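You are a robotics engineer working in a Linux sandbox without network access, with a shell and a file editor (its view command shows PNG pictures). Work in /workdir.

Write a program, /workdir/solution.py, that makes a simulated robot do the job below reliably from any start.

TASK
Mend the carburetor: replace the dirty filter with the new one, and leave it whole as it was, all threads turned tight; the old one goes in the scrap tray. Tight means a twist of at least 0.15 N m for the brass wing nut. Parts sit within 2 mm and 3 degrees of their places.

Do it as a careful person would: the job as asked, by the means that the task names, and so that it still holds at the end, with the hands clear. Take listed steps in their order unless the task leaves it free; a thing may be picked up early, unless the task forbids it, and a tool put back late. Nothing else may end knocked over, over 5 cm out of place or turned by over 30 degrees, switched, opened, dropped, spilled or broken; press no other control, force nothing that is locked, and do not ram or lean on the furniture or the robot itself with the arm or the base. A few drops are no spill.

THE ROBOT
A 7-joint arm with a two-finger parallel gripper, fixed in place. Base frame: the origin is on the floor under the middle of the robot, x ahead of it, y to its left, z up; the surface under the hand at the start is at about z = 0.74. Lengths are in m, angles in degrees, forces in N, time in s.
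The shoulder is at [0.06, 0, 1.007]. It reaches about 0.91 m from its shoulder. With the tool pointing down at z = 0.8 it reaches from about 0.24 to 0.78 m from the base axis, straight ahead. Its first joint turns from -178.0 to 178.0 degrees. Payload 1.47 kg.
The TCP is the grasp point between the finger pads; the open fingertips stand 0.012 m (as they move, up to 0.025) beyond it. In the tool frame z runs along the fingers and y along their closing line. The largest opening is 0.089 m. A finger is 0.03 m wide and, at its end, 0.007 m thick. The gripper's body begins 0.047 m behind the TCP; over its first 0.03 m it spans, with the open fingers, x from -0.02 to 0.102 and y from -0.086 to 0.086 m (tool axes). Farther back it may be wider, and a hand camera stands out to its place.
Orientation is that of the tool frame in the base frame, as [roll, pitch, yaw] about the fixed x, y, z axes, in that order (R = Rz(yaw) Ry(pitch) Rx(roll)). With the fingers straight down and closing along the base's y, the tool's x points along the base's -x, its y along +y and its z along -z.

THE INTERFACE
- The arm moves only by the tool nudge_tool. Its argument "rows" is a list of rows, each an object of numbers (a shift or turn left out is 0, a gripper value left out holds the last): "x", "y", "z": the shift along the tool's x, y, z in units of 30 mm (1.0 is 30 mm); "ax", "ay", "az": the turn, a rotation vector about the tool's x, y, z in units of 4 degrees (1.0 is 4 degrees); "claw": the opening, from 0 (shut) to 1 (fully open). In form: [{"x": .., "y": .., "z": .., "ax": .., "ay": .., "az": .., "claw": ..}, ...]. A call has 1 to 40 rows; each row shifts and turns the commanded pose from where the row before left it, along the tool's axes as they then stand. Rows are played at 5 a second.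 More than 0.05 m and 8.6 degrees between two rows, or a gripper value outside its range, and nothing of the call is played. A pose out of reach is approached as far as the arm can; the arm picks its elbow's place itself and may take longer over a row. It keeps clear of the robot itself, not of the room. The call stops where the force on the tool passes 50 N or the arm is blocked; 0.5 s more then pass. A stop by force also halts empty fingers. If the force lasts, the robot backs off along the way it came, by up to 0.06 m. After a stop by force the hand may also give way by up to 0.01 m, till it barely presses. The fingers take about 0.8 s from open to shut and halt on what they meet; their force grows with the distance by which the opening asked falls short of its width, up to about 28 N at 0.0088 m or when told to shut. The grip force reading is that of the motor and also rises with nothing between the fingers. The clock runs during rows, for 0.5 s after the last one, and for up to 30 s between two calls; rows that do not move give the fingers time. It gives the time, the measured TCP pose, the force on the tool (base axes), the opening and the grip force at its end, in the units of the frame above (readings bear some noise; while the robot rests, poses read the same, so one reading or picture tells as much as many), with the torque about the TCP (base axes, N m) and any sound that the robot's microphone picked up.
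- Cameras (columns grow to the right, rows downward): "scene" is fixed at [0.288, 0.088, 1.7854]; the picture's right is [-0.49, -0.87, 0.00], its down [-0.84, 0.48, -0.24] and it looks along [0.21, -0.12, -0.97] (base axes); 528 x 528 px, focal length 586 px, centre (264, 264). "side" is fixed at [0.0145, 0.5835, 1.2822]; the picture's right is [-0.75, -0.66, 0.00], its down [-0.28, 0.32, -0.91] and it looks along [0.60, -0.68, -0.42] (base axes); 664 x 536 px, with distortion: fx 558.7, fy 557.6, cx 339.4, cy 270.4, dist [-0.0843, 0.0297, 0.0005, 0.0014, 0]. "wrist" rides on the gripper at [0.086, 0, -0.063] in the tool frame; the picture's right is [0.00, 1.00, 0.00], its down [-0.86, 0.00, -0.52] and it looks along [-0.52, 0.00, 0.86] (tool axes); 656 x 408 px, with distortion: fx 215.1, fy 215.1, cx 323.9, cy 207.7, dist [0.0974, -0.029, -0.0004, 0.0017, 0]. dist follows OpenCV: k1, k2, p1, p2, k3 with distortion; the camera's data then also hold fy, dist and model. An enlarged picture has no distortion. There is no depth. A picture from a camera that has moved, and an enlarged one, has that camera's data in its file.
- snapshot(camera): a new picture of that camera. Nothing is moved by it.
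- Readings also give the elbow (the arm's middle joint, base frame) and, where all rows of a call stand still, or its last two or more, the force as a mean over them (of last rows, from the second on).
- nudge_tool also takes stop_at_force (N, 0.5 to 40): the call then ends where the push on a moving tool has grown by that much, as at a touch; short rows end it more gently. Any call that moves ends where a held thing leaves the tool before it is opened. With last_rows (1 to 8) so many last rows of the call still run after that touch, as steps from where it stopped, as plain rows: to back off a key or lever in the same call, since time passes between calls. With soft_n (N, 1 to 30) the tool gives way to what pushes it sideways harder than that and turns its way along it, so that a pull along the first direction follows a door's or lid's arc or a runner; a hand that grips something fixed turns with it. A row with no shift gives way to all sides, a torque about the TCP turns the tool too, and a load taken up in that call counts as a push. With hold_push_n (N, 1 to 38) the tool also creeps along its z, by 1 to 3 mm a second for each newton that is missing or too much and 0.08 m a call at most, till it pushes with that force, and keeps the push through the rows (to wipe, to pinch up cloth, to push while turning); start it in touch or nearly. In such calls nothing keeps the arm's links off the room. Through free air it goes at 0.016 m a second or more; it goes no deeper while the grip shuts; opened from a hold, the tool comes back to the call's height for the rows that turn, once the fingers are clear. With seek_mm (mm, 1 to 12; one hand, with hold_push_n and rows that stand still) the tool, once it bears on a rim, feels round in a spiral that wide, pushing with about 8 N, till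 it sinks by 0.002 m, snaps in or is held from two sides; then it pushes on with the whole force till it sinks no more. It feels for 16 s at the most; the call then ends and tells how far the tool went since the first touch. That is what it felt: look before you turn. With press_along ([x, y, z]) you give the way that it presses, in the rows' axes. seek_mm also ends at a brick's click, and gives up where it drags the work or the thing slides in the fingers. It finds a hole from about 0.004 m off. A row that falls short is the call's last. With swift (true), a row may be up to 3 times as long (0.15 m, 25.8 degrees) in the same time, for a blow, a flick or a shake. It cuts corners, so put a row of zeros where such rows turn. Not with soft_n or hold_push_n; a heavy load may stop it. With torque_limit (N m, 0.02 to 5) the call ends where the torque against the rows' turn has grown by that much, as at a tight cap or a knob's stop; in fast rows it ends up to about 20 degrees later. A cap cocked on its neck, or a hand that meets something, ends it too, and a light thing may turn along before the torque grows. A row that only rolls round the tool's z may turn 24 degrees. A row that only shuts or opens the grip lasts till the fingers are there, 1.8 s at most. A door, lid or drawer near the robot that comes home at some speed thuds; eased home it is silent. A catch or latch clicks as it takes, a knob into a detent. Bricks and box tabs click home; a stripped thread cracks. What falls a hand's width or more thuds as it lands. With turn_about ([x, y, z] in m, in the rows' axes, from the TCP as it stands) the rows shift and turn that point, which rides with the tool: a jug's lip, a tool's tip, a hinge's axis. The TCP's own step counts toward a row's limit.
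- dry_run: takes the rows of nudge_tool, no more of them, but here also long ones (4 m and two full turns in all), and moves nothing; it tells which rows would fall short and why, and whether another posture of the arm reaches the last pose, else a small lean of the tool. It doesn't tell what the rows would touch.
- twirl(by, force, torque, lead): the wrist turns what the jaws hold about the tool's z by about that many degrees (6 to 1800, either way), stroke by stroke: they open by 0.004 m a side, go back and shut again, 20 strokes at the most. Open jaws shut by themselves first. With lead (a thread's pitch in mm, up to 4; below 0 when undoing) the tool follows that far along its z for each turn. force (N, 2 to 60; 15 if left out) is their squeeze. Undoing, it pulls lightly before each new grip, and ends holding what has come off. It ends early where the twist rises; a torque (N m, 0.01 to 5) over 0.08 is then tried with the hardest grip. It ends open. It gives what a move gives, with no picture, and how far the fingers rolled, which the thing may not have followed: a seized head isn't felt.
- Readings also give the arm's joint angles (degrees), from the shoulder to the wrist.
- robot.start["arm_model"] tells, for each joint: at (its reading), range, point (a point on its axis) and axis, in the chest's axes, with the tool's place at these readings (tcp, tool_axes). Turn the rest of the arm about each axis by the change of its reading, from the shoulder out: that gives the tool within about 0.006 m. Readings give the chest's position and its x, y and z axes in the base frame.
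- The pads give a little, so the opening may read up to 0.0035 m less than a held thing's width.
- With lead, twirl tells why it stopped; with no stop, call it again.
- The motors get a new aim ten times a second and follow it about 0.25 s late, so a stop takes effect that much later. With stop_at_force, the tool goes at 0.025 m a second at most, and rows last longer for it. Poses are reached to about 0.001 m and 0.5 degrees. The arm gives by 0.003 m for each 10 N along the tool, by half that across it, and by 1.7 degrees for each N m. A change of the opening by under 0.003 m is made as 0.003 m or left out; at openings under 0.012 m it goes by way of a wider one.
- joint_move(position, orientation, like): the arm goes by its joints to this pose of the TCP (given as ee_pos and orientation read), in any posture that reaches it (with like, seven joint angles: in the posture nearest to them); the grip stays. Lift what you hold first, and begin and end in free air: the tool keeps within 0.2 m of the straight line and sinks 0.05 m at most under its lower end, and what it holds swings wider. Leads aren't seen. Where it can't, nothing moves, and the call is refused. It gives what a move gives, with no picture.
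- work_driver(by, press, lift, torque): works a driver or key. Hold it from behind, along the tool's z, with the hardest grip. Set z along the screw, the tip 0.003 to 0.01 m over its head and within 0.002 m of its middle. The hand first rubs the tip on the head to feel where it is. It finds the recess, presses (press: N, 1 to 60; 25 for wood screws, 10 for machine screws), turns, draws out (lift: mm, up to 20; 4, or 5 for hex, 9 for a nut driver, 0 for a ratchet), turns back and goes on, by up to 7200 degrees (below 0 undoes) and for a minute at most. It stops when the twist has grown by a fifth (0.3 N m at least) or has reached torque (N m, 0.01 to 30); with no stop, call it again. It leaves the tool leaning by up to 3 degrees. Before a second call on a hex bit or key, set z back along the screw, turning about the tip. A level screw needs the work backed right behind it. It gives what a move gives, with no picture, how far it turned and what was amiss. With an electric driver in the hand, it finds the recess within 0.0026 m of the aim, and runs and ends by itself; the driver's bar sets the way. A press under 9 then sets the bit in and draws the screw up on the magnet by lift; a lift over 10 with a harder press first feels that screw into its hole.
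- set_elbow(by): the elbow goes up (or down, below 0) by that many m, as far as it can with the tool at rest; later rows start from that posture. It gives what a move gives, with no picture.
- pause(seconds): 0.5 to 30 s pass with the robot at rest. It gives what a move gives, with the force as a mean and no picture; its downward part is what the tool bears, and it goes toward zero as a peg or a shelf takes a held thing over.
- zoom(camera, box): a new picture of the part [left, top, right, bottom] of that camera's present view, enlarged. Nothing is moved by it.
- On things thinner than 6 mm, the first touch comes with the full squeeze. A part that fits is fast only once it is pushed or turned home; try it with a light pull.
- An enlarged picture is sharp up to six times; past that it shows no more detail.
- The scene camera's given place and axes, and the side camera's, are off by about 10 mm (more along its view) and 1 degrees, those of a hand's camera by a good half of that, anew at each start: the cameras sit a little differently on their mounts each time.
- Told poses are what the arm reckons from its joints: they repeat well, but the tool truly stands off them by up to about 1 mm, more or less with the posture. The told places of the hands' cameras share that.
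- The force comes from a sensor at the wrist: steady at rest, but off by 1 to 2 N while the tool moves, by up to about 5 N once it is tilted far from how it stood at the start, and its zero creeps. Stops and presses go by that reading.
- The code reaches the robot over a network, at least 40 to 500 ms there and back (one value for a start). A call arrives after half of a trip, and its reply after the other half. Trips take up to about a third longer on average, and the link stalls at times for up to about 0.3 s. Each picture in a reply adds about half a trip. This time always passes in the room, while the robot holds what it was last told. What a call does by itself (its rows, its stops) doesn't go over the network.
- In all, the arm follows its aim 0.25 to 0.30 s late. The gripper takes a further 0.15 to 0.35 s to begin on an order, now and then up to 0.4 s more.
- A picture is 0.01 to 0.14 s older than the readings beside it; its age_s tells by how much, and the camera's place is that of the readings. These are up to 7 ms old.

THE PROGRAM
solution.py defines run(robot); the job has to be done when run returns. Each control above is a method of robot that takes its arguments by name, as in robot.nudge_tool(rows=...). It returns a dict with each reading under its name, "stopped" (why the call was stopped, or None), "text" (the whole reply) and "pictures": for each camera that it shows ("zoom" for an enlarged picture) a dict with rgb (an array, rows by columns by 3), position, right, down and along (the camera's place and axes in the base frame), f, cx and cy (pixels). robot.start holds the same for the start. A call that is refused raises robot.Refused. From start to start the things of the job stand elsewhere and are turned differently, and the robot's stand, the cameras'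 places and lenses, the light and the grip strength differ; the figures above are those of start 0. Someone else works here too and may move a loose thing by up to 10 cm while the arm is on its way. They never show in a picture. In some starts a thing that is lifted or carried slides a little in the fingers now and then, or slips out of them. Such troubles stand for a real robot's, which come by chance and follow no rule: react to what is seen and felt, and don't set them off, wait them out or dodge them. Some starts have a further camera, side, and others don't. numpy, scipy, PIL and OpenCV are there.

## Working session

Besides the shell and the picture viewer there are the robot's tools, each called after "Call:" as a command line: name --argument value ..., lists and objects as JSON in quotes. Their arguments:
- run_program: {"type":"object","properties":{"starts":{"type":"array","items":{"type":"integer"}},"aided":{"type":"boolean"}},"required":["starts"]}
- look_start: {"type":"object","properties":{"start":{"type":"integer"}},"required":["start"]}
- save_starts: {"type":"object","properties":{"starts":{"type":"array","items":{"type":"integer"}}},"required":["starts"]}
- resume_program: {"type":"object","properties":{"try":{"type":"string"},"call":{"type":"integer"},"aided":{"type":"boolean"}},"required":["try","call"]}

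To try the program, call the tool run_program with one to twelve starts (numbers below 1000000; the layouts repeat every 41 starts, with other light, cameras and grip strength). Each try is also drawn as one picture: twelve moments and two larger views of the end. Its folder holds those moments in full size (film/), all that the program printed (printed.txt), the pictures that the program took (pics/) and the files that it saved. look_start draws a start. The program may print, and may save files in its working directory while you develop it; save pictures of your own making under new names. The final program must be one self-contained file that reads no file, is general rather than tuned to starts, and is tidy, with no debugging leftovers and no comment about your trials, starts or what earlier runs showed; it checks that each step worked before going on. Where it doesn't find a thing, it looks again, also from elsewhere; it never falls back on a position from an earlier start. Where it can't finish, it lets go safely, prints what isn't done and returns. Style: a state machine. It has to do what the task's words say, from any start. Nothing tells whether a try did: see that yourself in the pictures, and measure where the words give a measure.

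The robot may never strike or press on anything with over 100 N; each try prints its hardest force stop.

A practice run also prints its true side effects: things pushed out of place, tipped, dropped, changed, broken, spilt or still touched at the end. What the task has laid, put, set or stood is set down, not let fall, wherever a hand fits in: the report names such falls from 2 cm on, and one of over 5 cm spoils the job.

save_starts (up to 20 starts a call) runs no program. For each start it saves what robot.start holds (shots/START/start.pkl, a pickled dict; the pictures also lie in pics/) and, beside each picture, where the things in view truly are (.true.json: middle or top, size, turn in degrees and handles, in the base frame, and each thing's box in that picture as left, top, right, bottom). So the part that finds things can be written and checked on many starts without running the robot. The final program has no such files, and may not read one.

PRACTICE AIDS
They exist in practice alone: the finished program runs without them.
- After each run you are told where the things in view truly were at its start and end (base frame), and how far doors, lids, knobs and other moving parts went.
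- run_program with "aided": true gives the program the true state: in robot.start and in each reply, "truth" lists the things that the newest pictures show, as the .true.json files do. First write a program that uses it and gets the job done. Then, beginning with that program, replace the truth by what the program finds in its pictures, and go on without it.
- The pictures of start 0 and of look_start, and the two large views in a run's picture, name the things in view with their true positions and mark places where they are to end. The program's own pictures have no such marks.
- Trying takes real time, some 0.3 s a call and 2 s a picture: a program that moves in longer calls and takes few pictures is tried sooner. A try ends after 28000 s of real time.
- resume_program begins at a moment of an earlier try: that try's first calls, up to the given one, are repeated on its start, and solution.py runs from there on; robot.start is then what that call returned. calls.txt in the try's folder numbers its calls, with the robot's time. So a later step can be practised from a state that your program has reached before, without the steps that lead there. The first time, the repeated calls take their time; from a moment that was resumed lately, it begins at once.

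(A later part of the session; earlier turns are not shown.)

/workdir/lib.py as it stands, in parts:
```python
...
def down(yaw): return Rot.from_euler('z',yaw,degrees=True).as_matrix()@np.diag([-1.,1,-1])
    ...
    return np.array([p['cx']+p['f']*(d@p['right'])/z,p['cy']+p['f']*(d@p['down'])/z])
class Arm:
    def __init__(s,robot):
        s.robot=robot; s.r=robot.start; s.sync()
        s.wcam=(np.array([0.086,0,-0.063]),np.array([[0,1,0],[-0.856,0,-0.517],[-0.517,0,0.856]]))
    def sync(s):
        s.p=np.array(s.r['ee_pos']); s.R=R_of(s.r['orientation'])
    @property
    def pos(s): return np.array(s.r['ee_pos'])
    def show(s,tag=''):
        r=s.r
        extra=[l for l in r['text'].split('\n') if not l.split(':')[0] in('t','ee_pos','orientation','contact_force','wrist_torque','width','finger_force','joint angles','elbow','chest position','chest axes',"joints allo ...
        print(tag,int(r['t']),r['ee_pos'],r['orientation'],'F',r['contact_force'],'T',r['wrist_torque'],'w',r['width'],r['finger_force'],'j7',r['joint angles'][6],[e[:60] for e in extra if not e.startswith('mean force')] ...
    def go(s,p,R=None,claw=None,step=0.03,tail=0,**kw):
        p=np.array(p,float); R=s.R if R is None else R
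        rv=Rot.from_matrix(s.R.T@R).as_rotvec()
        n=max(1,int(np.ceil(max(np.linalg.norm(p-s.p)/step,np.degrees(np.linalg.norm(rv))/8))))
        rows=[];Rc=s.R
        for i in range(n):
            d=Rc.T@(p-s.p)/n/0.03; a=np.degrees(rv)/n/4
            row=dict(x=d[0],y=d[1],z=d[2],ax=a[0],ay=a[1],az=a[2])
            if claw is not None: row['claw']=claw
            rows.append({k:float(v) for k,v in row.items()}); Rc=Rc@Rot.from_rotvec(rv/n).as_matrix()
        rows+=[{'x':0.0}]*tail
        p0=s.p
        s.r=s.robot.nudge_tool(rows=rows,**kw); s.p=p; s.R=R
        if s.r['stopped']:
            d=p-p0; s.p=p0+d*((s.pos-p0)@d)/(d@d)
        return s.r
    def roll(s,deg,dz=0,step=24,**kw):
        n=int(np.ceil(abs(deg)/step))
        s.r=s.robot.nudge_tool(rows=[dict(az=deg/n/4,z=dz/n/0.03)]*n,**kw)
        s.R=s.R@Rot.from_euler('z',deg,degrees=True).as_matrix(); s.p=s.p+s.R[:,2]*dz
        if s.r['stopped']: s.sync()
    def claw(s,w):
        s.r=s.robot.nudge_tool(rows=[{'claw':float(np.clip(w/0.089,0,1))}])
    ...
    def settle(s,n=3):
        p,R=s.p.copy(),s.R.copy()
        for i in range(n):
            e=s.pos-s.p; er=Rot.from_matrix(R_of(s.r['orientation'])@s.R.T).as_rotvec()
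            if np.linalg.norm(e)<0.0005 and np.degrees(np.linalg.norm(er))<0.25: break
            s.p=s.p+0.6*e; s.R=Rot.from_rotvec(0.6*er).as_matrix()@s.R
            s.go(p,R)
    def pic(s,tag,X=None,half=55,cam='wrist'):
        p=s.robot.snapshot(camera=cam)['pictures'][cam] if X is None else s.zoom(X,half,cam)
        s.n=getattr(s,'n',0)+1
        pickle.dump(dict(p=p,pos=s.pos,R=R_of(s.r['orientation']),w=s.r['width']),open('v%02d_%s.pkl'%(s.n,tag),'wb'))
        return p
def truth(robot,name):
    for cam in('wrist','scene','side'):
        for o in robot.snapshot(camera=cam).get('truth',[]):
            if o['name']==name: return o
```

Call:
run_program --starts '[0]' --aided true

```text
start 0: the program ran to its end; ended at 214 s after 160 calls; force stops 2, the hardest at 62 N; side effects: none; picture: runs/007_start0/film.png
truly, at the start (base frame, m): new filter middle [0.499, 0.182, 0.762], turned 104.0 degrees; air cleaner cover middle [0.59, 0.02, 0.886], turned -90.0 degrees; brass wing nut middle [0.59, 0.02, 0.905], turned -90.0 degrees; dirty filter middle [0.59, 0.02, 0.858], turned -90.0 degrees; scrap tray top [0.59, -0.24, 0.744], turned -90.0 degrees; scrap tray middle [0.59, -0.24, 0.755], turned -90.0 degrees
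truly, at the end (base frame, m): new filter middle [0.59, 0.02, 0.906], turned 103.0 degrees; air cleaner cover middle [0.591, 0.02, 0.886], turned -91.0 degrees; brass wing nut middle [0.5, -0.064, 0.749], turned -65.0 degrees; dirty filter middle [0.59, 0.019, 0.858], turned -90.0 degrees; scrap tray top [0.59, -0.24, 0.744], turned -90.0 degrees; leaflet middle [0.85, 0.077, 0.873], turned -81.0 degrees; scrap tray middle [0.59, -0.24, 0.755], turned -90.0 degrees
0.9287] [-180.0, 0.2, 89.9] F [-0.7, -1.5, 0.3] T [-0.02, -0.01, 0.0] w 0.0127 27.5 j7 -71.5 ['stopped in row 4: the force on the tool changed by as much a'] 
 pull12 131 [0.5901, 0.0203, 0.9334] [179.9, -0.2, 90.0] F [-0.2, -0.3, 0.0] T [0.05, -0.02, 0.0] w 0.0127 27.7 j7 -72.4  
up 133 [0.5899, 0.0203, 0.9535] [179.9, -0.3, 90.0] F [-0.4, -0.2, 0.0] T [0.03, -0.06, -0.01] w 0.0127 27.6 j7 -73.4  
nut down 140 [0.3925, -0.1726, 0.7643] [180.0, -0.1, 8.4] F [-0.1, -0.5, 0.7] T [0.06, -0.01, 0.0] w 0.0 22.7 j7 -20.4 ['stopped in row 8: the force on the tool changed by as much a'] 
cover grip 154 [0.5898, 0.0245, 0.9179] [-179.8, -0.2, 0.9] F [-7.1, 4.5, 19.9] T [-0.1, 0.2, -0.1] w 0.0325 21.2 j7 -20.1  
cover up 155 [0.5909, 0.0188, 0.9207] [-179.5, 0.1, 0.5] F [0.7, -6.7, 0.1] T [-0.06, 0.0, -0.02] w 0.0055 28.4 j7 -20.4 ['stops so far: 1, the hardest at 50 N', 'stopped in row 2: the force on the tool passed its limit at '] 
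cover down 162 [0.3903, -0.0074, 0.7642] [-179.2, 0.0, 0.9] F [-0.4, -0.6, 1.2] T [0.05, -0.03, 0.0] w 0.0 22.7 j7 -24.0 ['stops so far: 1, the hardest at 50 N', 'stopped in row 13: the force on the tool changed by as much '] 
at dirty 172 [0.5909, -0.0364, 0.911] [-179.0, 0.0, 0.9] F [-0.8, -0.4, 1.3] T [0.08, -0.02, 0.01] w 0.0425 0.3 j7 -25.1 ['stops so far: 1, the hardest at 50 N', 'stopped in row 6: the force on the tool changed by as much a'] 
grip dirty 174 [0.5905, -0.0366, 0.9109] [-179.1, 0.0, 0.9] F [-0.3, -0.1, 0.3] T [0.02, -0.05, -0.01] w 0.0 19.6 j7 -25.1 ['stops so far: 1, the hardest at 50 N'] 
dirty up 176 [0.5902, -0.0363, 0.9601] [-179.1, -0.1, 0.9] F [-0.3, -0.5, 0.1] T [0.08, -0.03, -0.01] w 0.0 20.0 j7 -22.9 ['stops so far: 1, the hardest at 50 N'] 
dirty down 185 [0.5945, -0.2944, 0.7683] [-179.1, 0.0, 0.9] F [-0.3, -0.3, 0.3] T [0.05, -0.05, 0.0] w 0.0 20.5 j7 -57.0 ['stops so far: 1, the hardest at 50 N', 'stopped in row 17: the force on the tool changed by as much '] 
grip new 201 [0.4957, 0.2457, 0.7933] [-179.2, -0.1, 0.9] F [-0.6, -0.6, 0.5] T [0.0, 0.03, -0.05] w 0.0187 27.8 j7 -3.7 ['stops so far: 1, the hardest at 50 N'] 
new up 203 [0.4955, 0.2431, 0.9676] [-179.0, 0.0, 0.9] F [-0.3, -0.3, -1.3] T [0.13, -0.03, 0.0] w 0.0187 27.5 j7 6.7 ['stops so far: 1, the hardest at 50 N'] 
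new down 210 [0.5906, 0.08, 0.9237] [-179.9, -0.5, 0.0] F [-0.5, -0.6, 0.9] T [0.13, -0.12, -0.01] w 0.0185 27.7 j7 -14.5 ['stops so far: 2, the hardest at 62 N', 'stopped in row 3: the force on the tool changed by as much a']
```

```bash
cd /workdir; d=$(ls -d runs/* | tail -1); echo $d; head -8 $d/printed.txt; tail -1 $d/calls.txt; ls $d
```

```text
runs/007_start0
grip 22 [0.5899, 0.0198, 0.9226] [-179.9, 0.1, -90.1] F [0.3, -0.3, 0.1] T [0.04, -0.04, 0.0] w 0.0127 27.6 j7 100.0  
-0.05 -0.05 -0.07 -0.1 -0.18 -0.18 -0.15 -0.11 -0.08 -0.05 roll 32 [0.5899, 0.0191, 0.9232] [-180.0, 0.2, 90.0] F [-1.7, -2.6, 0.4] T [-0.01, 0.01, 0.01] w 0.0127 28.2 j7 -68.0  
roll 39 [0.5898, 0.0194, 0.9233] [-179.9, 0.2, 89.9] F [-1.3, -2.3, 0.2] T [-0.06, 0.02, -0.01] w 0.0125 28.1 j7 -68.2  
roll 62 [0.5897, 0.0191, 0.9266] [-180.0, 0.1, 89.9] F [-1.8, -2.4, 0.4] T [-0.06, 0.01, -0.01] w 0.0125 27.8 j7 -69.7  
roll 85 [0.59, 0.019, 0.9285] [179.9, 0.0, 90.0] F [-2.1, -1.7, 0.2] T [-0.03, 0.02, -0.02] w 0.0125 28.2 j7 -70.1  
 pull9 101 [0.5896, 0.0192, 0.9308] [-180.0, -0.1, 90.4] F [-0.8, -1.2, 0.4] T [-0.03, -0.02, 0.01] w 0.0125 27.9 j7 -71.1 ['stopped in row 4: the force on the tool changed by as much a'] 
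roll 110 [0.5899, 0.0188, 0.9277] [-179.9, 0.0, 90.2] F [-2.3, -2.6, 0.7] T [-0.01, -0.01, -0.02] w 0.0125 28.0 j7 -71.0  
 pull10 111 [0.5899, 0.0188, 0.9277] [-179.9, 0.0, 90.1] F [-2.6, -2.6, 0.1] T [-0.01, 0.0, 0.0] w 0.0125 28.0 j7 -70.9 ['stopped in row 3: the force on the tool changed by as much a'] 
160 214.1 s zoom
calls.txt
film
film.png
pics
printed.txt
solution.py
v01_cal.pkl
v02_calnut.pkl
v03_cal.pkl
v04_calnut.pkl
v05_cal.pkl
v06_calnut.pkl
v07_cal.pkl
v08_calnut.pkl
v09_cal.pkl
v10_calnut.pkl
v11_cal.pkl
v12_calnut.pkl
v13_cal.pkl
v14_calnut.pkl
v15_cal.pkl
v16_calnut.pkl
v17_nuthand.pkl
v18_nuttable.pkl
v19_stud.pkl
v20_coverhand.pkl
v21_coverhand.pkl
v22_covertable.pkl
v23_dirty.pkl
v24_dirtyside.pkl
v25_dirtyhand.pkl
v26_tray.pkl
v27_base.pkl
v28_baseside.pkl
v29_newtable.pkl
v30_newhand.pkl
v31_newhand.pkl
v32_newon.pkl
v33_newside.pkl
```

```bash
cd /workdir; cat > vm.py <<'E'
import sys,pickle,glob
from PIL import Image, ImageDraw
def vm(files,out='view/m.png',cols=3,w=None):
    ims=[Image.fromarray(pickle.load(open(f,'rb'))['p']['rgb']) for f in files]
    if w: ims=[i.resize((w,int(i.height*w/i.width))) for i in ims]
    W=max(i.width for i in ims);H=max(i.height for i in ims)
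    m=Image.new('RGB',(W*cols,H*((len(ims)+cols-1)//cols)))
    for k,(i,f) in enumerate(zip(ims,files)):
        m.paste(i,((k%cols)*W,(k//cols)*H)); ImageDraw.Draw(m).text(((k%cols)*W+3,(k//cols)*H+3),f[-34:],fill=(0,255,0))
    m.save(out)
if __name__=='__main__': vm(sys.argv[3:],cols=int(sys.argv[1]),w=int(sys.argv[2]) or None)
E
d=runs/007_start0; python3 vm.py 3 600 $d/v01* $d/v03* $d/v09* $d/v02* $d/v06* $d/v12* $d/v17* $d/v19* $d/v29*; sed -n 95,112p $d/calls.txt
```

```text
95 128.0 s nudge_tool
96 130.3 s nudge_tool
97 131.9 s nudge_tool
98 133.5 s nudge_tool
99 133.6 s zoom
100 136.6 s nudge_tool
101 138.4 s nudge_tool
102 140.7 s nudge_tool
103 142.1 s nudge_tool
104 143.1 s nudge_tool
105 143.2 s zoom
106 144.9 s nudge_tool
107 147.7 s nudge_tool
108 147.8 s zoom
109 149.7 s nudge_tool
110 150.5 s nudge_tool
111 151.4 s nudge_tool
112 152.2 s nudge_tool
```

View /workdir/view/m.png

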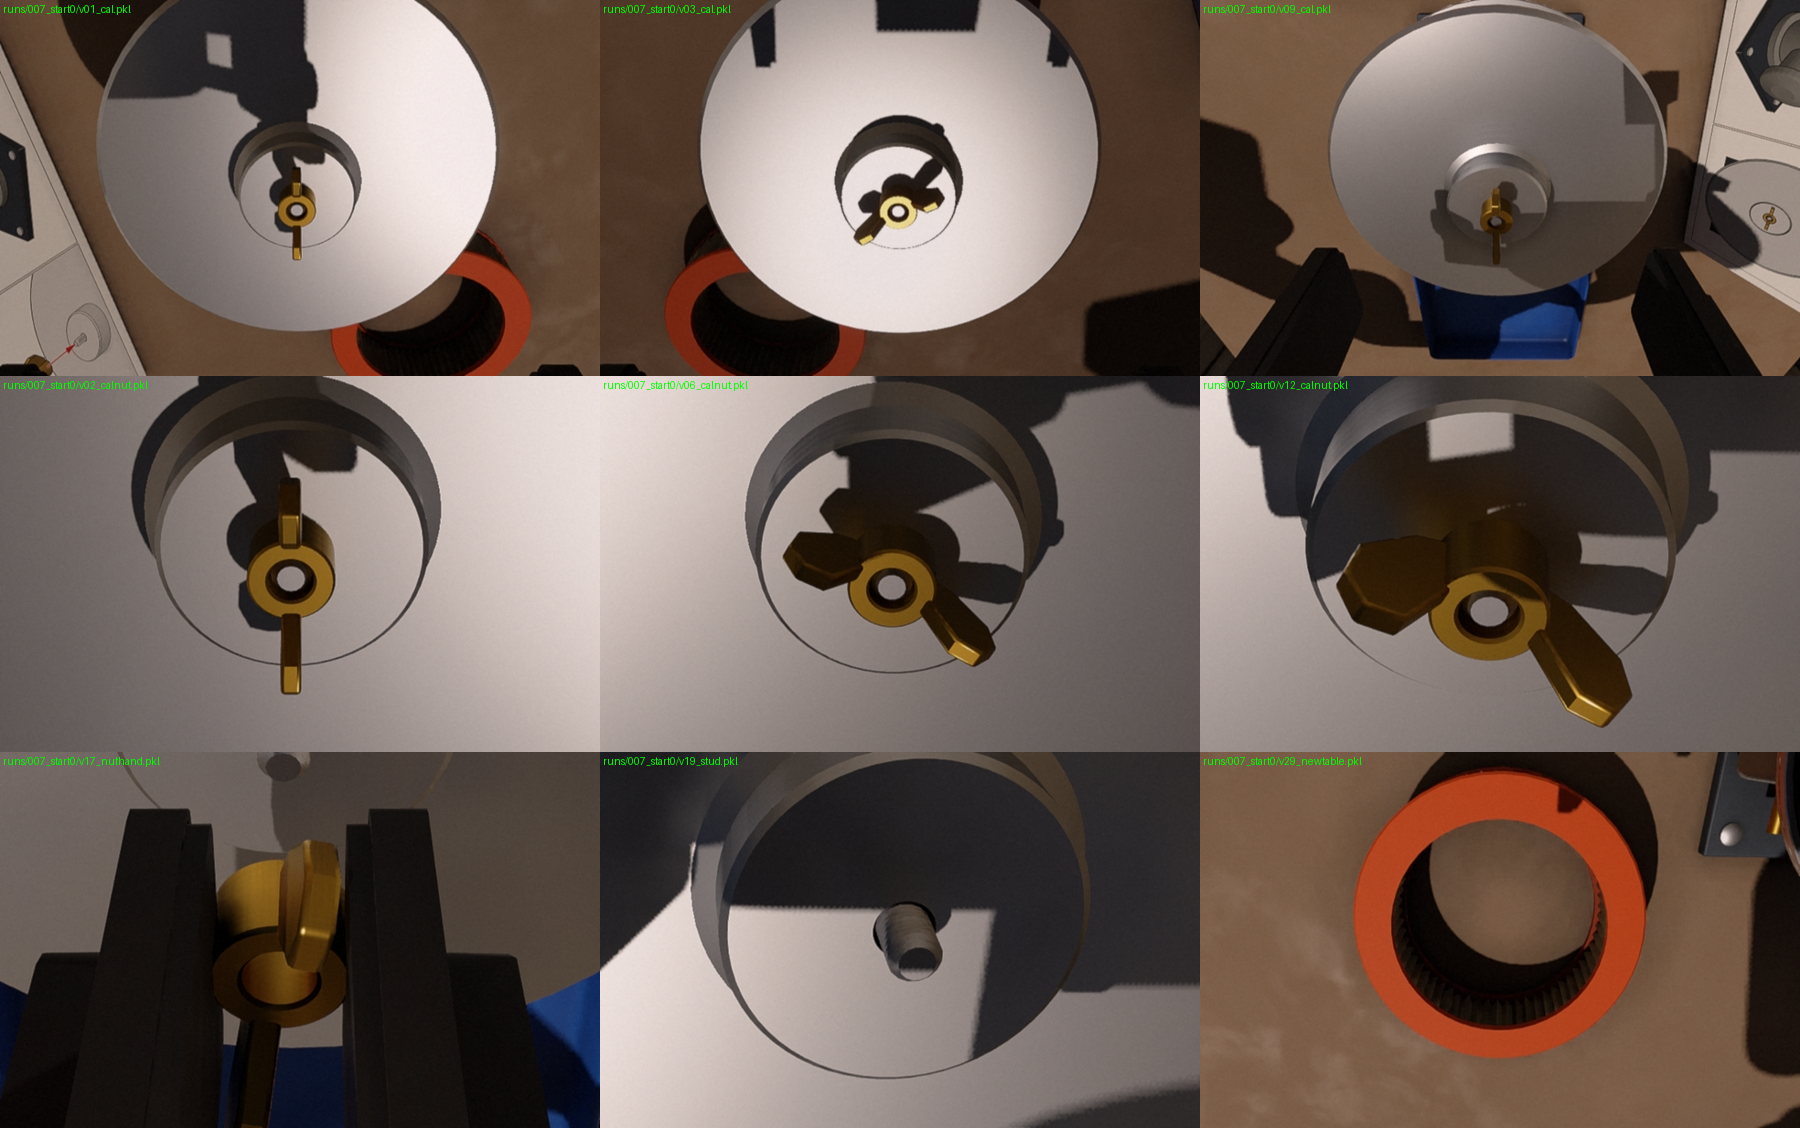

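```bash
cd /workdir; cat > exp.py <<'E'
def run(robot):
    a=Arm(robot)
    a.r=robot.pause(seconds=0.5); a.sync()
    c=np.array([0.59,0.02,0]); Z=np.array([0,0,1.])
    ns=c+[-0.2,-0.19,0]
    a.go(ns+Z*0.95,down(180)); print(a.r['text']); print(a.r['stopped'])
    a.r=robot.pause(seconds=1); print(a.r['text'][-200:]); print(truth(robot,'brass wing nut'))
E
python3 - <<'E'
s=open('/workdir/lib.py').read()
s=s.replace("s.robot=robot; s.r=robot.start; s.sync()","s.robot=robot; s.r=robot.start if 'ee_pos' in robot.start else robot.pause(seconds=0.5); s.sync()")
open('/workdir/lib.py','w').write(s)
E
cat lib.py exp.py > solution.py
```

```text
(no output)
```

Call:
resume_program --try "runs/007_start0" --call 99 --aided true

```text
start 0: the program ran to its end; ended at 139 s after 4 calls; force stops 0; side effects: none; picture: runs/008_start0/film.png
truly, at the start (base frame, m): new filter middle [0.499, 0.182, 0.762], turned 104.0 degrees; air cleaner cover middle [0.59, 0.02, 0.886], turned -90.0 degrees; brass wing nut middle [0.59, 0.02, 0.905], turned -90.0 degrees; dirty filter middle [0.59, 0.02, 0.858], turned -90.0 degrees; scrap tray top [0.59, -0.24, 0.744], turned -90.0 degrees; scrap tray middle [0.59, -0.24, 0.755], turned -90.0 degrees
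truly, at the end (base frame, m): new filter middle [0.499, 0.182, 0.762], turned 104.0 degrees; air cleaner cover middle [0.59, 0.02, 0.886], turned -90.0 degrees; brass wing nut middle [0.542, -0.063, 0.746], turned -173.0 degrees; dirty filter middle [0.59, 0.02, 0.858], turned -90.0 degrees; scrap tray top [0.59, -0.24, 0.744], turned -90.0 degrees; scrap tray middle [0.59, -0.24, 0.755], turned -90.0 degrees
t: 137.5
ee_pos: [0.4076, -0.1521, 0.9515]
orientation: [179.6, -0.1, 8.2]
contact_force: [-0.2, 0.0, 0.4]
wrist_torque: [0.01, -0.02, 0.01]
width: 0.0
finger_force: 23.2
joint angles: [-74.0, -24.3, 46.0, 136.0, 19.2, 62.5, -47.8]
elbow: [0.0719, 0.0939, 1.2888]
joints allow a turn about the tool's z of: [260.0, -140.0]
chest position: [-0.0001, 0.0001, 1.0068]
chest axes: [[1.0, 0.0, 0.0], [0.0, 1.0, -0.0001], [0.0, 0.0001, 1.0]]
heard: thud
stopped in row 11: the held thing left the tool; the commanded pose is now the measured one
stopped in row 11: the held thing left the tool; the commanded pose is now the measured one
3.2
joint angles: [-74.0, -24.2, 46.0, 135.9, 19.1, 62.5, -47.8]
elbow: [0.0719, 0.0939, 1.2888]
chest position: [-0.0001, -0.0, 1.0068]
chest axes: [[1.0, 0.0, 0.0], [0.0, 1.0, 0.0], [0.0, 0.0, 1.0]]
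{'name': 'brass wing nut', 'centre': [0.542, -0.063, 0.746], 'size': [0.034, 0.013, 0.017], 'yaw': -173.0, 'tilt': 90, 'foot_top_z': [0.736, 0.757]}
```

```bash
cd /workdir; python3 - <<'E'
s=open('lib.py').read()
s=s.replace("""            d=p-p0; s.p=p0+d*((s.pos-p0)@d)/(d@d)
""","""            if 'measured one' in s.r['stopped']: s.sync()
            else: d=p-p0; s.p=p0+d*((s.pos-p0)@d)/(d@d+1e-12)
            if 'as was asked' not in s.r['stopped']:
                s.show('!!'); raise Quit(s.r['stopped'])
""")
s=s.replace("class Arm:","class Quit(Exception): pass\nclass Arm:")
s=s.replace("r['ee_pos'],r['orientation'],'F',r['contact_force'],'T',r['wrist_torque'],'w',r['width'],r['finger_force'],'j7',r['joint angles'][6],","r['ee_pos'],'F',r['contact_force'],'T',r['wrist_torque'],'w',r['width'],")
s=s.replace("e[:60]","e[:40]")
s+='''
def run(robot):
    try: main(robot)
    except Quit as e: print('QUIT',e)
'''
open('lib.py','w').write(s)
E
cat > exp.py <<'E'
def main(robot):
    a=Arm(robot)
    T={o['name']:o for o in robot.start['truth']}
    c=np.array(T['air cleaner cover']['centre'][:2]+[0]); Z=np.array([0,0,1.])
    a.go(c+Z*1.0,down(90),claw=1); a.settle()
    for y in (90,150,210,270):
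        if y>90: a.roll(-60)
        a.pic('cal',c+Z*0.885,150); a.pic('calnut',c+Z*0.9,55)
    a.go(c+Z*0.945)
    for y in (270,210,150,90):
        if y<270: a.roll(60)
        a.pic('cal',c+Z*0.885,210); a.pic('calnut',c+Z*0.9,55)
    a.claw(0.05)
    a.go(c+Z*0.9225,step=0.01); a.settle()
    a.claw(0)
    a.roll(-40,step=8)
    a.roll(-140,-0.0005)
    for i in range(20):
        p=a.p.copy()
        if i>9:
            a.go(p+Z*0.004,step=0.001,stop_at_force=4)
            if not a.r['stopped']: break
            a.go(p)
        a.claw(0.05)
        a.roll(180)
        a.claw(0)
        a.roll(-180,-0.0005)
    a.go(a.p+Z*0.02,step=0.005); a.show('up %d'%i)
    a.pic('nuthand',a.pos-Z*0.018,55)
    ns=c+[-0.2,-0.19,0]
    a.go(ns+Z*0.95,down(180)); a.go(ns+Z*0.775); a.go(ns+Z*0.755,step=0.002,stop_at_force=2); a.show('nut down')
    a.claw(0.04); a.go(ns+Z*0.81); a.pic('nuttable',ns+Z*0.75,55)
    a.go(ns+Z*0.96); a.go(c+Z*0.96,down(180),claw=0.06/0.089)
    a.pic('stud',c+Z*0.9,55)
    a.go(c+Z*(0.8855+0.0239),step=0.01); a.settle(); a.claw(0); a.show('cover grip')
    a.pic('coverhand')
    a.go(a.p+Z*0.04,step=0.004,stop_at_force=15); a.show('cover up')
    a.pic('coverhand')
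    cs=c+[-0.2,-0.06,0]
    a.go(a.p+Z*0.02); a.go(cs+Z*a.p[2]); a.go(cs+Z*0.785); a.go(cs+Z*0.76,step=0.002,stop_at_force=3); a.show('cover down')
    a.claw(0.06); a.go(cs+Z*0.86); a.pic('covertable',cs+Z*0.745,160)
    a.go(cs+Z*0.98); a.go(c+Z*0.98); a.pic('dirty',c+Z*0.88,160); a.pic('dirtyside',proj0(c,0.86),55,'side')
    g=c+[0,-0.06,0]
    a.go(g+Z*0.93,claw=0.042/0.089); a.go(g+Z*0.88,step=0.005,stop_at_force=6); a.claw(0); a.show('grip dirty')
    a.go(g+Z*0.96,step=0.005,stop_at_force=20); a.show('dirty up'); a.pic('dirtyhand')
    t=c+[0,-0.26-0.06,0]
    a.go(t+Z*0.96); a.go(t+Z*0.80); a.go(t+Z*0.76,step=0.002,stop_at_force=3); a.show('dirty down')
    a.claw(0.036); a.go(t+Z*0.96); a.pic('tray')
    a.go(c+Z*0.96); a.pic('base',c+Z*0.84,140); a.pic('baseside',c+Z*0.86,55,'side')
    f=np.array(T['new filter']['centre'][:2]+[0])
    a.go(f+Z*0.96); a.pic('newtable',f+Z*0.785,130)
    f=np.array(truth(robot,'new filter')['centre'][:2]+[0])
    g=f+[0,0.06,0]
    a.go(g+Z*0.96);a.go(g+Z*0.85,claw=0.045/0.089); a.go(g+Z*0.785,step=0.005,stop_at_force=6); a.claw(0); a.show('grip new')
    a.go(g+Z*0.96); a.pic('newhand')
    g=c+[0,0.06,0]
    a.go(g+Z*0.96); a.go(g+Z*0.895); a.settle(); a.pic('newhand'); a.go(g+Z*0.87,step=0.002,stop_at_force=4); a.show('new down')
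    a.claw(0.04); a.go(g+Z*0.98); a.go(c+Z*0.98); a.pic('newon',c+Z*0.88,160); a.pic('newside',c+Z*0.86,55,'side')
def proj0(c,z): return c+np.array([0,0,z])
E
cat lib.py exp.py > solution.py
```

```text
(no output)
```

Call:
run_program --starts '[1,2,3,4]' --aided true

```text
start 1: the program ran to its end; ended at 149 s after 94 calls; force stops 2, the hardest at 60 N; side effects: air nut is still touched; picture: runs/009_start1/film.png
truly, at the start (base frame, m): new filter middle [0.616, 0.291, 0.762], turned -171.0 degrees; air cleaner cover middle [0.69, 0.07, 0.886], turned -90.0 degrees; brass wing nut middle [0.69, 0.07, 0.905], turned -90.0 degrees; dirty filter middle [0.69, 0.07, 0.858], turned -90.0 degrees; scrap tray top [0.69, -0.19, 0.744], turned -90.0 degrees
truly, at the end (base frame, m): new filter middle [0.616, 0.291, 0.762], turned -171.0 degrees; air cleaner cover middle [0.69, 0.07, 0.886], turned -90.0 degrees; brass wing nut middle [0.69, 0.07, 0.905], turned -90.0 degrees; dirty filter middle [0.69, 0.07, 0.858], turned -90.0 degrees; scrap tray top [0.69, -0.19, 0.744], turned -90.0 degrees; leaflet middle [0.996, 0.073, 0.873], turned -87.0 degrees; scrap tray middle [0.69, -0.19, 0.755], turned -90.0 degrees
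up 10 123 [0.6914, 0.0876, 0.9667] F [0.2, 0.1, 0.1] T [-0.01, 0.03, -0.01] w 0.0 ['stops so far: 2, the hardest at 60 N'] 
nut down 131 [0.4917, -0.1201, 0.7643] F [0.2, 0.0, 0.4] T [-0.04, 0.01, 0.0] w 0.0 ['stops so far: 2, the hardest at 60 N', 'stopped in row 9: the force on the tool '] 
cover grip 144 [0.6901, 0.0696, 0.9099] F [0.7, 0.1, 0.6] T [0.06, 0.04, 0.0] w 0.0421 ['stops so far: 2, the hardest at 60 N'] 
cover up 146 [0.6902, 0.0701, 0.9108] F [0.0, 0.1, 0.1] T [0.12, -0.02, 0.01] w 0.0421 ['stops so far: 2, the hardest at 60 N', 'stopped in row 4: the force on the tool '] 
!! 148 [0.6907, 0.0702, 0.9311] F [-0.2, -0.8, -2.3] T [-0.05, 0.11, 0.01] w 0.034 ['stops so far: 2, the hardest at 60 N', 'stopped in row 1: the held thing left th'] 
QUIT stopped in row 1: the held thing left the tool; the commanded pose is now the measured one

start 2: the program ran to its end; ended at 143 s after 95 calls; force stops 1, the hardest at 58 N; side effects: air nut is still touched; picture: runs/009_start2/film.png
truly, at the start (base frame, m): new filter middle [0.583, 0.233, 0.762], turned 81.0 degrees; air cleaner cover middle [0.59, 0.07, 0.886], turned -90.0 degrees; brass wing nut middle [0.59, 0.07, 0.905], turned -90.0 degrees; dirty filter middle [0.59, 0.07, 0.858], turned -90.0 degrees; scrap tray top [0.59, -0.19, 0.744], turned -90.0 degrees
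truly, at the end (base frame, m): new filter middle [0.583, 0.233, 0.762], turned 81.0 degrees; air cleaner cover middle [0.59, 0.071, 0.886], turned -90.0 degrees; brass wing nut middle [0.59, 0.07, 0.905], turned -63.0 degrees; dirty filter middle [0.59, 0.071, 0.858], turned -90.0 degrees; scrap tray top [0.59, -0.19, 0.744], turned -90.0 degrees; scrap tray middle [0.59, -0.19, 0.755], turned -90.0 degrees; leaflet middle [0.893, -0.02, 0.873], turned -87.0 degrees
up 10 120 [0.5805, 0.0848, 0.9676] F [0.2, -0.1, 0.0] T [0.01, 0.02, 0.0] w 0.0 ['stops so far: 1, the hardest at 58 N'] 
nut down 127 [0.3905, -0.1199, 0.7644] F [0.2, -0.2, 1.1] T [0.02, 0.04, 0.0] w 0.0 ['stops so far: 1, the hardest at 58 N', 'stopped in row 9: the force on the tool '] 
cover grip 140 [0.59, 0.0697, 0.9098] F [0.5, -0.2, 0.1] T [0.07, 0.1, 0.01] w 0.042 ['stops so far: 1, the hardest at 58 N'] 
cover up 141 [0.5895, 0.0696, 0.9102] F [0.7, -0.2, 0.2] T [-0.09, 0.04, 0.02] w 0.042 ['stops so far: 1, the hardest at 58 N', 'stopped in row 4: the force on the tool '] 
!! 142 [0.5901, 0.0696, 0.9307] F [0.5, -1.3, 0.7] T [-0.02, 0.02, -0.01] w 0.0316 ['stops so far: 1, the hardest at 58 N', 'stopped in row 1: the held thing left th'] 
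QUIT stopped in row 1: the held thing left the tool; the commanded pose is now the measured one

start 3: the program ran to its end; ended at 140 s after 93 calls; force stops 0; side effects: air nut is still touched; picture: runs/009_start3/film.png
truly, at the start (base frame, m): new filter middle [0.538, 0.332, 0.762], turned 53.0 degrees; air cleaner cover middle [0.59, 0.07, 0.886], turned -90.0 degrees; brass wing nut middle [0.59, 0.07, 0.905], turned -90.0 degrees; dirty filter middle [0.59, 0.07, 0.858], turned -90.0 degrees; scrap tray top [0.59, -0.19, 0.744], turned -90.0 degrees
truly, at the end (base frame, m): new filter middle [0.538, 0.332, 0.762], turned 53.0 degrees; air cleaner cover middle [0.59, 0.07, 0.886], turned -90.0 degrees; brass wing nut middle [0.59, 0.07, 0.906], turned 137.0 degrees; dirty filter middle [0.59, 0.07, 0.858], turned -90.0 degrees; scrap tray top [0.59, -0.19, 0.744], turned -90.0 degrees; leaflet middle [0.876, 0.141, 0.873], turned -100.0 degrees; scrap tray middle [0.59, -0.19, 0.755], turned -90.0 degrees
up 10 117 [0.5829, 0.0837, 0.9681] F [-0.4, 0.4, -0.1] T [-0.06, -0.06, 0.0] w 0.0  
nut down 125 [0.3904, -0.1191, 0.7643] F [-0.5, 0.1, 0.9] T [0.0, -0.07, 0.01] w 0.0 ['stopped in row 8: the force on the tool '] 
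cover grip 136 [0.5901, 0.0704, 0.9098] F [-0.6, 0.5, 0.1] T [-0.06, -0.1, 0.01] w 0.0419  
cover up 138 [0.5905, 0.0705, 0.9117] F [-0.5, 0.5, -2.4] T [-0.05, -0.11, 0.0] w 0.0419 ['stopped in row 4: the force on the tool '] 
!! 140 [0.5907, 0.0711, 0.9328] F [-0.4, 0.3, 0.2] T [-0.03, -0.06, 0.0] w 0.0317 ['stopped in row 1: the held thing left th'] 
QUIT stopped in row 1: the held thing left the tool; the commanded pose is now the measured one

start 4: the program ran to its end; ended at 213 s after 149 calls; force stops 0; side effects: none; picture: runs/009_start4/film.png
truly, at the start (base frame, m): new filter middle [0.527, 0.329, 0.762], turned -38.0 degrees; air cleaner cover middle [0.64, 0.12, 0.886], turned -90.0 degrees; brass wing nut middle [0.64, 0.12, 0.905], turned -90.0 degrees; dirty filter middle [0.64, 0.12, 0.858], turned -90.0 degrees; scrap tray top [0.64, -0.14, 0.744], turned -90.0 degrees
truly, at the end (base frame, m): new filter middle [0.64, 0.121, 0.858], turned -39.0 degrees; air cleaner cover middle [0.44, 0.06, 0.75], turned -90.0 degrees; brass wing nut middle [0.441, -0.07, 0.749], turned -13.0 degrees; dirty filter middle [0.641, -0.139, 0.766], turned -92.0 degrees; scrap tray top [0.64, -0.14, 0.744], turned -90.0 degrees; leaflet middle [0.9, 0.152, 0.873], turned -83.0 degrees; scrap tray middle [0.64, -0.14, 0.755], turned -90.0 degrees
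up 12 125 [0.6398, 0.1198, 0.9535] F [0.3, 0.1, -0.2] T [-0.01, 0.04, -0.01] w 0.0127  
nut down 132 [0.44, -0.0702, 0.7666] F [0.5, 0.0, 0.6] T [-0.01, 0.08, 0.0] w 0.0127 ['stopped in row 7: the force on the tool '] 
cover grip 146 [0.64, 0.12, 0.9089] F [0.2, 0.3, 0.4] T [-0.16, 0.07, -0.01] w 0.0421  
cover up 149 [0.6392, 0.12, 0.9485] F [0.5, -0.1, -1.6] T [0.03, 0.07, 0.0] w 0.0421  
cover down 157 [0.44, 0.0595, 0.7734] F [-0.6, 0.0, 1.7] T [-0.16, 0.01, -0.06] w 0.0421 ['stopped in row 8: the force on the tool '] 
grip dirty 170 [0.64, 0.0599, 0.88] F [0.6, 0.0, 0.7] T [-0.07, 0.15, 0.01] w 0.02  
dirty up 173 [0.6396, 0.0602, 0.9607] F [0.6, 0.3, -1.1] T [-0.12, 0.07, 0.0] w 0.02  
dirty down 180 [0.6407, -0.1996, 0.7921] F [0.8, 0.1, -0.1] T [-0.07, 0.06, 0.01] w 0.02 ['stopped in row 6: the force on the tool '] 
grip new 197 [0.526, 0.3888, 0.7866] F [0.3, -0.1, 0.2] T [-0.13, 0.01, -0.02] w 0.0187  
new down 208 [0.6402, 0.1794, 0.8817] F [0.8, -0.3, 0.3] T [0.11, 0.07, 0.0] w 0.0187 ['stopped in row 10: the force on the tool']
```

```bash
cd /workdir; sed -n 22,34p runs/009_start1/calls.txt | tr '\n' ';'; cat > exp.py <<'E'
def main(robot):
    a=Arm(robot)
    T={o['name']:o for o in robot.start['truth']}
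    c=np.array(T['air cleaner cover']['centre'][:2]+[0]); Z=np.array([0,0,1.])
    a.go(c+Z*0.96,down(90),claw=0.05/0.089); a.settle()
    a.go(c+Z*0.9225,step=0.01); a.settle()
    a.claw(0); a.show('grip'); print(a.r['finger_force'])
    for k in range(12):
        a.roll(-5); r=a.r; print(5*k+5,r['orientation'][2],r['contact_force'],r['wrist_torque'][2],r['width'],r['finger_force'],r['stopped'] or '')
        if k%4==3: a.pic('r',c+Z*0.905,55); print(truth(robot,'brass wing nut')['yaw'])
        if r['stopped']: break
E
cat lib.py exp.py > solution.py
```

```text
22 18.0 s nudge_tool;23 18.2 s zoom;24 18.7 s zoom;25 20.2 s nudge_tool;26 20.4 s zoom;27 20.8 s zoom;28 22.7 s nudge_tool;29 24.1 s nudge_tool;30 27.1 s nudge_tool;31 28.8 s nudge_tool;32 30.0 s nudge_tool;33 32.0 s nudge_tool;34 33.9 s nudge_tool;
```

Call:
run_program --starts '[1,2,3]' --aided true

```text
start 1: the program ran to its end; ended at 28 s after 27 calls; force stops 0; side effects: none; picture: runs/010_start1/film.png
truly, at the start (base frame, m): new filter middle [0.616, 0.291, 0.762], turned -171.0 degrees; air cleaner cover middle [0.69, 0.07, 0.886], turned -90.0 degrees; brass wing nut middle [0.69, 0.07, 0.905], turned -90.0 degrees; dirty filter middle [0.69, 0.07, 0.858], turned -90.0 degrees; scrap tray top [0.69, -0.19, 0.744], turned -90.0 degrees
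truly, at the end (base frame, m): new filter middle [0.616, 0.291, 0.762], turned -171.0 degrees; air cleaner cover middle [0.69, 0.07, 0.886], turned -90.0 degrees; brass wing nut middle [0.69, 0.07, 0.905], turned -90.0 degrees; dirty filter middle [0.69, 0.07, 0.858], turned -90.0 degrees; scrap tray top [0.69, -0.19, 0.744], turned -90.0 degrees; scrap tray middle [0.69, -0.19, 0.755], turned -90.0 degrees; leaflet middle [0.996, 0.073, 0.873], turned -87.0 degrees
grip 13 [0.5869, 0.1294, 1.0039] F [0.2, 0.2, -0.1] T [-0.03, 0.02, 0.0] w 0.0  
19.0
5 -128.1 [0.1, -0.3, 0.0] 0.0 0.0 18.8 
10 -127.9 [-0.1, -0.4, 0.1] 0.0 0.0 19.0 
15 -127.9 [-0.1, -0.5, 0.2] 0.0 0.0 19.4 
20 -127.9 [-0.2, -0.3, 0.3] 0.0 0.0 18.8 
-90.0
25 -127.9 [-0.2, -0.5, 0.3] 0.0 0.0 18.9 
30 -127.9 [-0.1, -0.5, 0.2] 0.0 0.0 19.2 
35 -127.9 [-0.2, -0.5, 0.1] 0.0 0.0 18.6 
40 -127.9 [-0.2, -0.2, 0.1] 0.0 0.0 18.7 
-90.0
45 -127.9 [-0.1, -0.3, 0.2] 0.0 0.0 18.9 
50 -127.9 [-0.1, -0.3, 0.1] 0.0 0.0 19.2 
55 -127.9 [0.0, -0.1, 0.2] 0.0 0.0 19.0 
60 -127.9 [0.0, -0.3, 0.0] 0.0 0.0 19.5 
-90.0

start 2: the program ran to its end; ended at 24 s after 27 calls; force stops 0; side effects: none; picture: runs/010_start2/film.png
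truly, at the start (base frame, m): new filter middle [0.583, 0.233, 0.762], turned 81.0 degrees; air cleaner cover middle [0.59, 0.07, 0.886], turned -90.0 degrees; brass wing nut middle [0.59, 0.07, 0.905], turned -90.0 degrees; dirty filter middle [0.59, 0.07, 0.858], turned -90.0 degrees; scrap tray top [0.59, -0.19, 0.744], turned -90.0 degrees
truly, at the end (base frame, m): new filter middle [0.583, 0.233, 0.762], turned 81.0 degrees; air cleaner cover middle [0.59, 0.07, 0.886], turned -90.0 degrees; brass wing nut middle [0.59, 0.07, 0.905], turned -90.0 degrees; dirty filter middle [0.59, 0.07, 0.858], turned -90.0 degrees; scrap tray top [0.59, -0.19, 0.744], turned -90.0 degrees; scrap tray middle [0.59, -0.19, 0.755], turned -90.0 degrees; leaflet middle [0.893, -0.02, 0.873], turned -87.0 degrees
grip 12 [0.4995, 0.0921, 1.0054] F [0.3, -0.2, 0.0] T [0.03, 0.04, 0.0] w 0.0  
20.8
5 -116.7 [0.0, 0.0, 0.1] 0.0 0.0 20.3 
10 -116.7 [0.0, 0.0, 0.1] -0.01 0.0 19.9 
15 -116.7 [0.1, -0.1, 0.1] -0.01 0.0 20.4 
20 -116.7 [0.0, 0.0, 0.2] 0.0 0.0 20.2 
-90.0
25 -116.7 [-0.1, 0.0, 0.1] 0.0 0.0 20.5 
30 -116.7 [0.0, 0.0, 0.2] 0.0 0.0 20.6 
35 -116.7 [0.0, -0.1, 0.1] -0.01 0.0 20.3 
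40 -116.7 [0.0, 0.1, 0.1] 0.0 0.0 20.4 
-90.0
45 -116.7 [0.0, 0.0, 0.2] 0.0 0.0 20.4 
50 -116.7 [0.0, 0.0, 0.1] -0.01 0.0 20.6 
55 -116.7 [0.0, -0.1, 0.1] 0.0 0.0 19.7 
60 -116.7 [0.1, 0.0, 0.1] 0.0 0.0 20.5 
-90.0

start 3: the program ran to its end; ended at 23 s after 27 calls; force stops 0; side effects: none; picture: runs/010_start3/film.png
truly, at the start (base frame, m): new filter middle [0.538, 0.332, 0.762], turned 53.0 degrees; air cleaner cover middle [0.59, 0.07, 0.886], turned -90.0 degrees; brass wing nut middle [0.59, 0.07, 0.905], turned -90.0 degrees; dirty filter middle [0.59, 0.07, 0.858], turned -90.0 degrees; scrap tray top [0.59, -0.19, 0.744], turned -90.0 degrees
truly, at the end (base frame, m): new filter middle [0.538, 0.332, 0.762], turned 53.0 degrees; air cleaner cover middle [0.59, 0.07, 0.886], turned -90.0 degrees; brass wing nut middle [0.59, 0.07, 0.905], turned -90.0 degrees; dirty filter middle [0.59, 0.07, 0.858], turned -90.0 degrees; scrap tray top [0.59, -0.19, 0.744], turned -90.0 degrees; scrap tray middle [0.59, -0.19, 0.755], turned -90.0 degrees; leaflet middle [0.876, 0.141, 0.873], turned -100.0 degrees
grip 11 [0.516, 0.0496, 1.0063] F [-0.4, 0.0, 0.0] T [-0.01, -0.06, 0.0] w 0.0  
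19.5
5 -123.6 [-0.3, -0.1, 0.3] 0.0 0.0 19.0 
10 -123.6 [-0.2, 0.3, 0.3] 0.0 0.0 19.4 
15 -123.6 [-0.4, 0.3, 0.0] 0.0 0.0 19.1 
20 -123.6 [-0.5, 0.1, 0.2] 0.0 0.0 18.9 
-90.0
25 -123.6 [-0.4, 0.1, 0.1] 0.0 0.0 19.6 
30 -123.6 [-0.4, 0.1, 0.2] 0.0 0.0 19.4 
35 -123.6 [-0.3, 0.0, 0.4] 0.0 0.0 19.8 
40 -123.6 [-0.4, 0.1, 0.2] 0.0 0.0 19.8 
-90.0
45 -123.6 [-0.4, 0.1, 0.2] 0.0 0.0 19.4 
50 -123.6 [-0.3, 0.2, 0.5] 0.0 0.0 19.4 
55 -123.6 [-0.2, -0.1, 0.1] 0.0 0.0 19.5 
60 -123.6 [-0.4, 0.2, 0.4] 0.0 0.0 19.4 
-90.0
```

```bash
cd /workdir; python3 vm.py 3 500 runs/010_start[123]/v*.pkl
```

```text
(no output)
```

View /workdir/view/m.png

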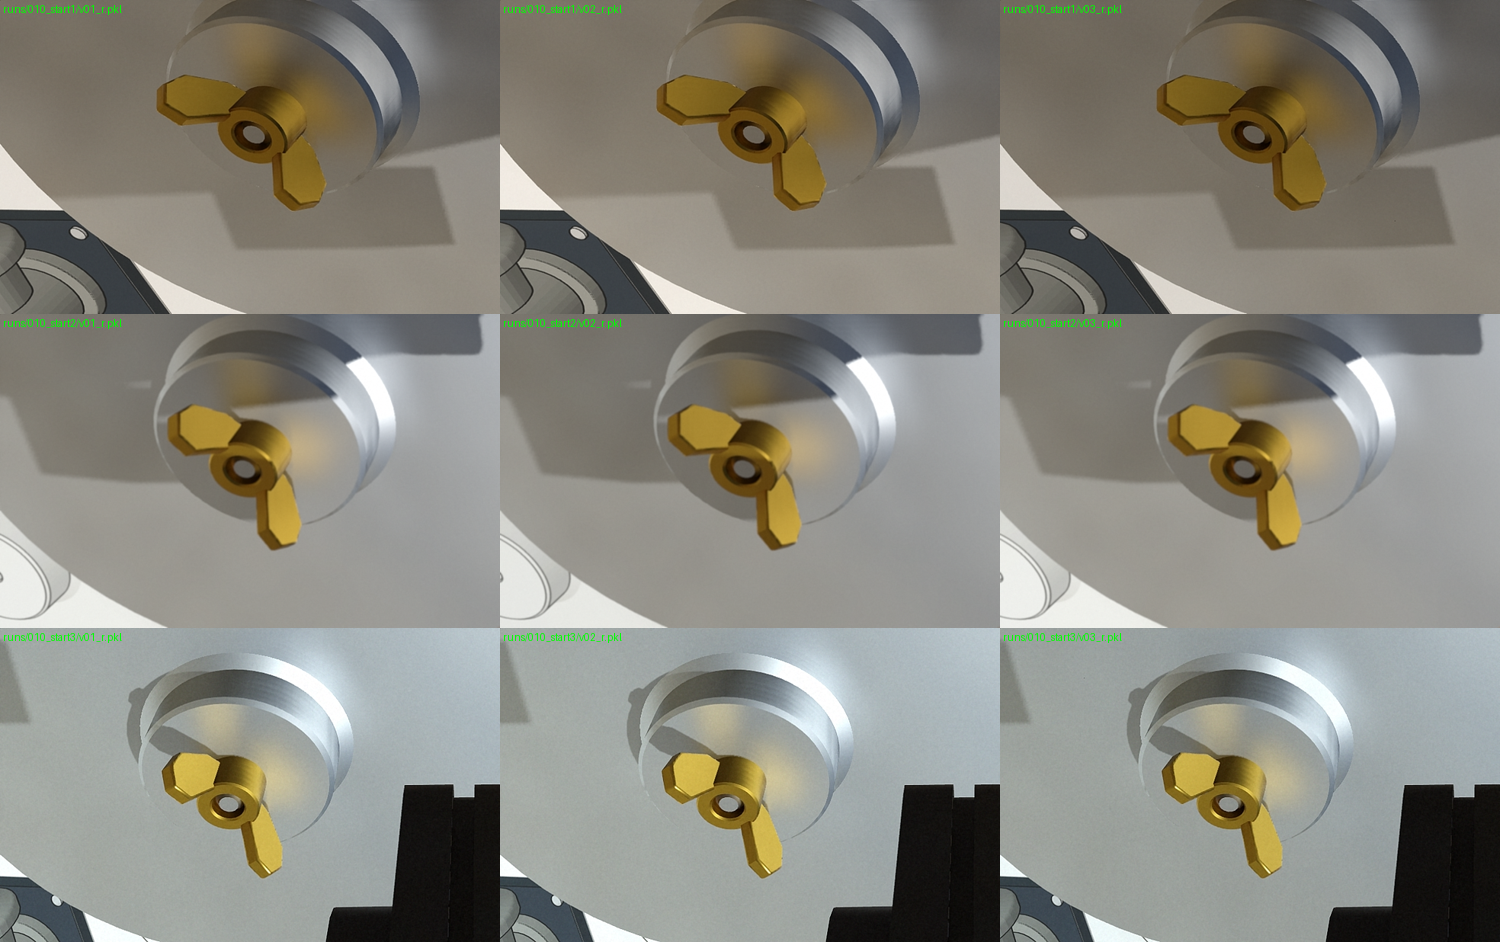

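```bash
cd /workdir; d=runs/009_start4; python3 vm.py 4 490 $d/v17* $d/v18* $d/v20* $d/v22* $d/v23* $d/v24* $d/v25* $d/v27* $d/v28* $d/v31* $d/v32* $d/v33*; cp view/m.png view/m2.png
cat > exp.py <<'E'
def main(robot):
    a=Arm(robot); a.R=down(180); a.p=np.array([0.64,0.12,0.98])
    c=np.array([0.64,0.12,0]); Z=np.array([0,0,1.])
    cs=c+[-0.2,-0.06,0]; ns=c+[-0.2,-0.19,0]
    a.go(cs+Z*0.98,claw=0.06/0.089); a.go(cs+Z*0.80); a.go(cs+Z*0.7735,step=0.01); a.claw(0); a.show('grip cover')
    a.go(cs+Z*0.96); a.go(c+Z*0.96); a.go(c+Z*0.94); a.settle(); a.pic('coverhand'); a.show('over')
    a.go(c+Z*0.90,step=0.002,stop_at_force=4); a.show('cover down')
    print(truth(robot,'air cleaner cover'))
    a.claw(0.06); a.go(c+Z*0.96); a.pic('stud',c+Z*0.9,55)
    o=truth(robot,'brass wing nut'); print(o)
    a.go(ns+Z*0.96,down(180+o['yaw']),claw=0.03/0.089); a.go(ns+Z*0.80); a.go(ns+Z*0.7665,step=0.01); a.claw(0); a.show('grip nut')
    a.go(ns+Z*0.95); a.go(c+Z*0.95,down(270)); a.go(c+Z*0.937,step=0.005); a.settle(); a.pic('nuthand',a.pos-Z*0.022,55)
    a.go(c+Z*0.92,step=0.001,stop_at_force=3); a.show('nut on'); print(truth(robot,'brass wing nut'))
    a.pic('nuthand',a.pos-Z*0.022,55)
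    a.go(a.p-Z*0.001); a.show('press')
    a.roll(180,0.0005,step=12,torque_limit=0.2); a.show('roll'); print(truth(robot,'brass wing nut'))
    for i in range(16):
        a.claw(0.05); a.roll(-180); a.claw(0)
        a.roll(180,0.0005,step=12,torque_limit=0.2); a.show('roll %d'%i)
        if a.r['stopped']: print(a.r['stopped']); break
    print(truth(robot,'brass wing nut'))
    for k in range(5):
        a.roll(2); print(a.r['wrist_torque'][2],a.r['width'],end='; ')
    a.claw(0.05); a.go(c+Z*0.96);a.pic('done',c+Z*0.9,55); a.pic('side',c+Z*0.88,55,'side')
E
cat lib.py exp.py > solution.py
```

```text
(no output)
```

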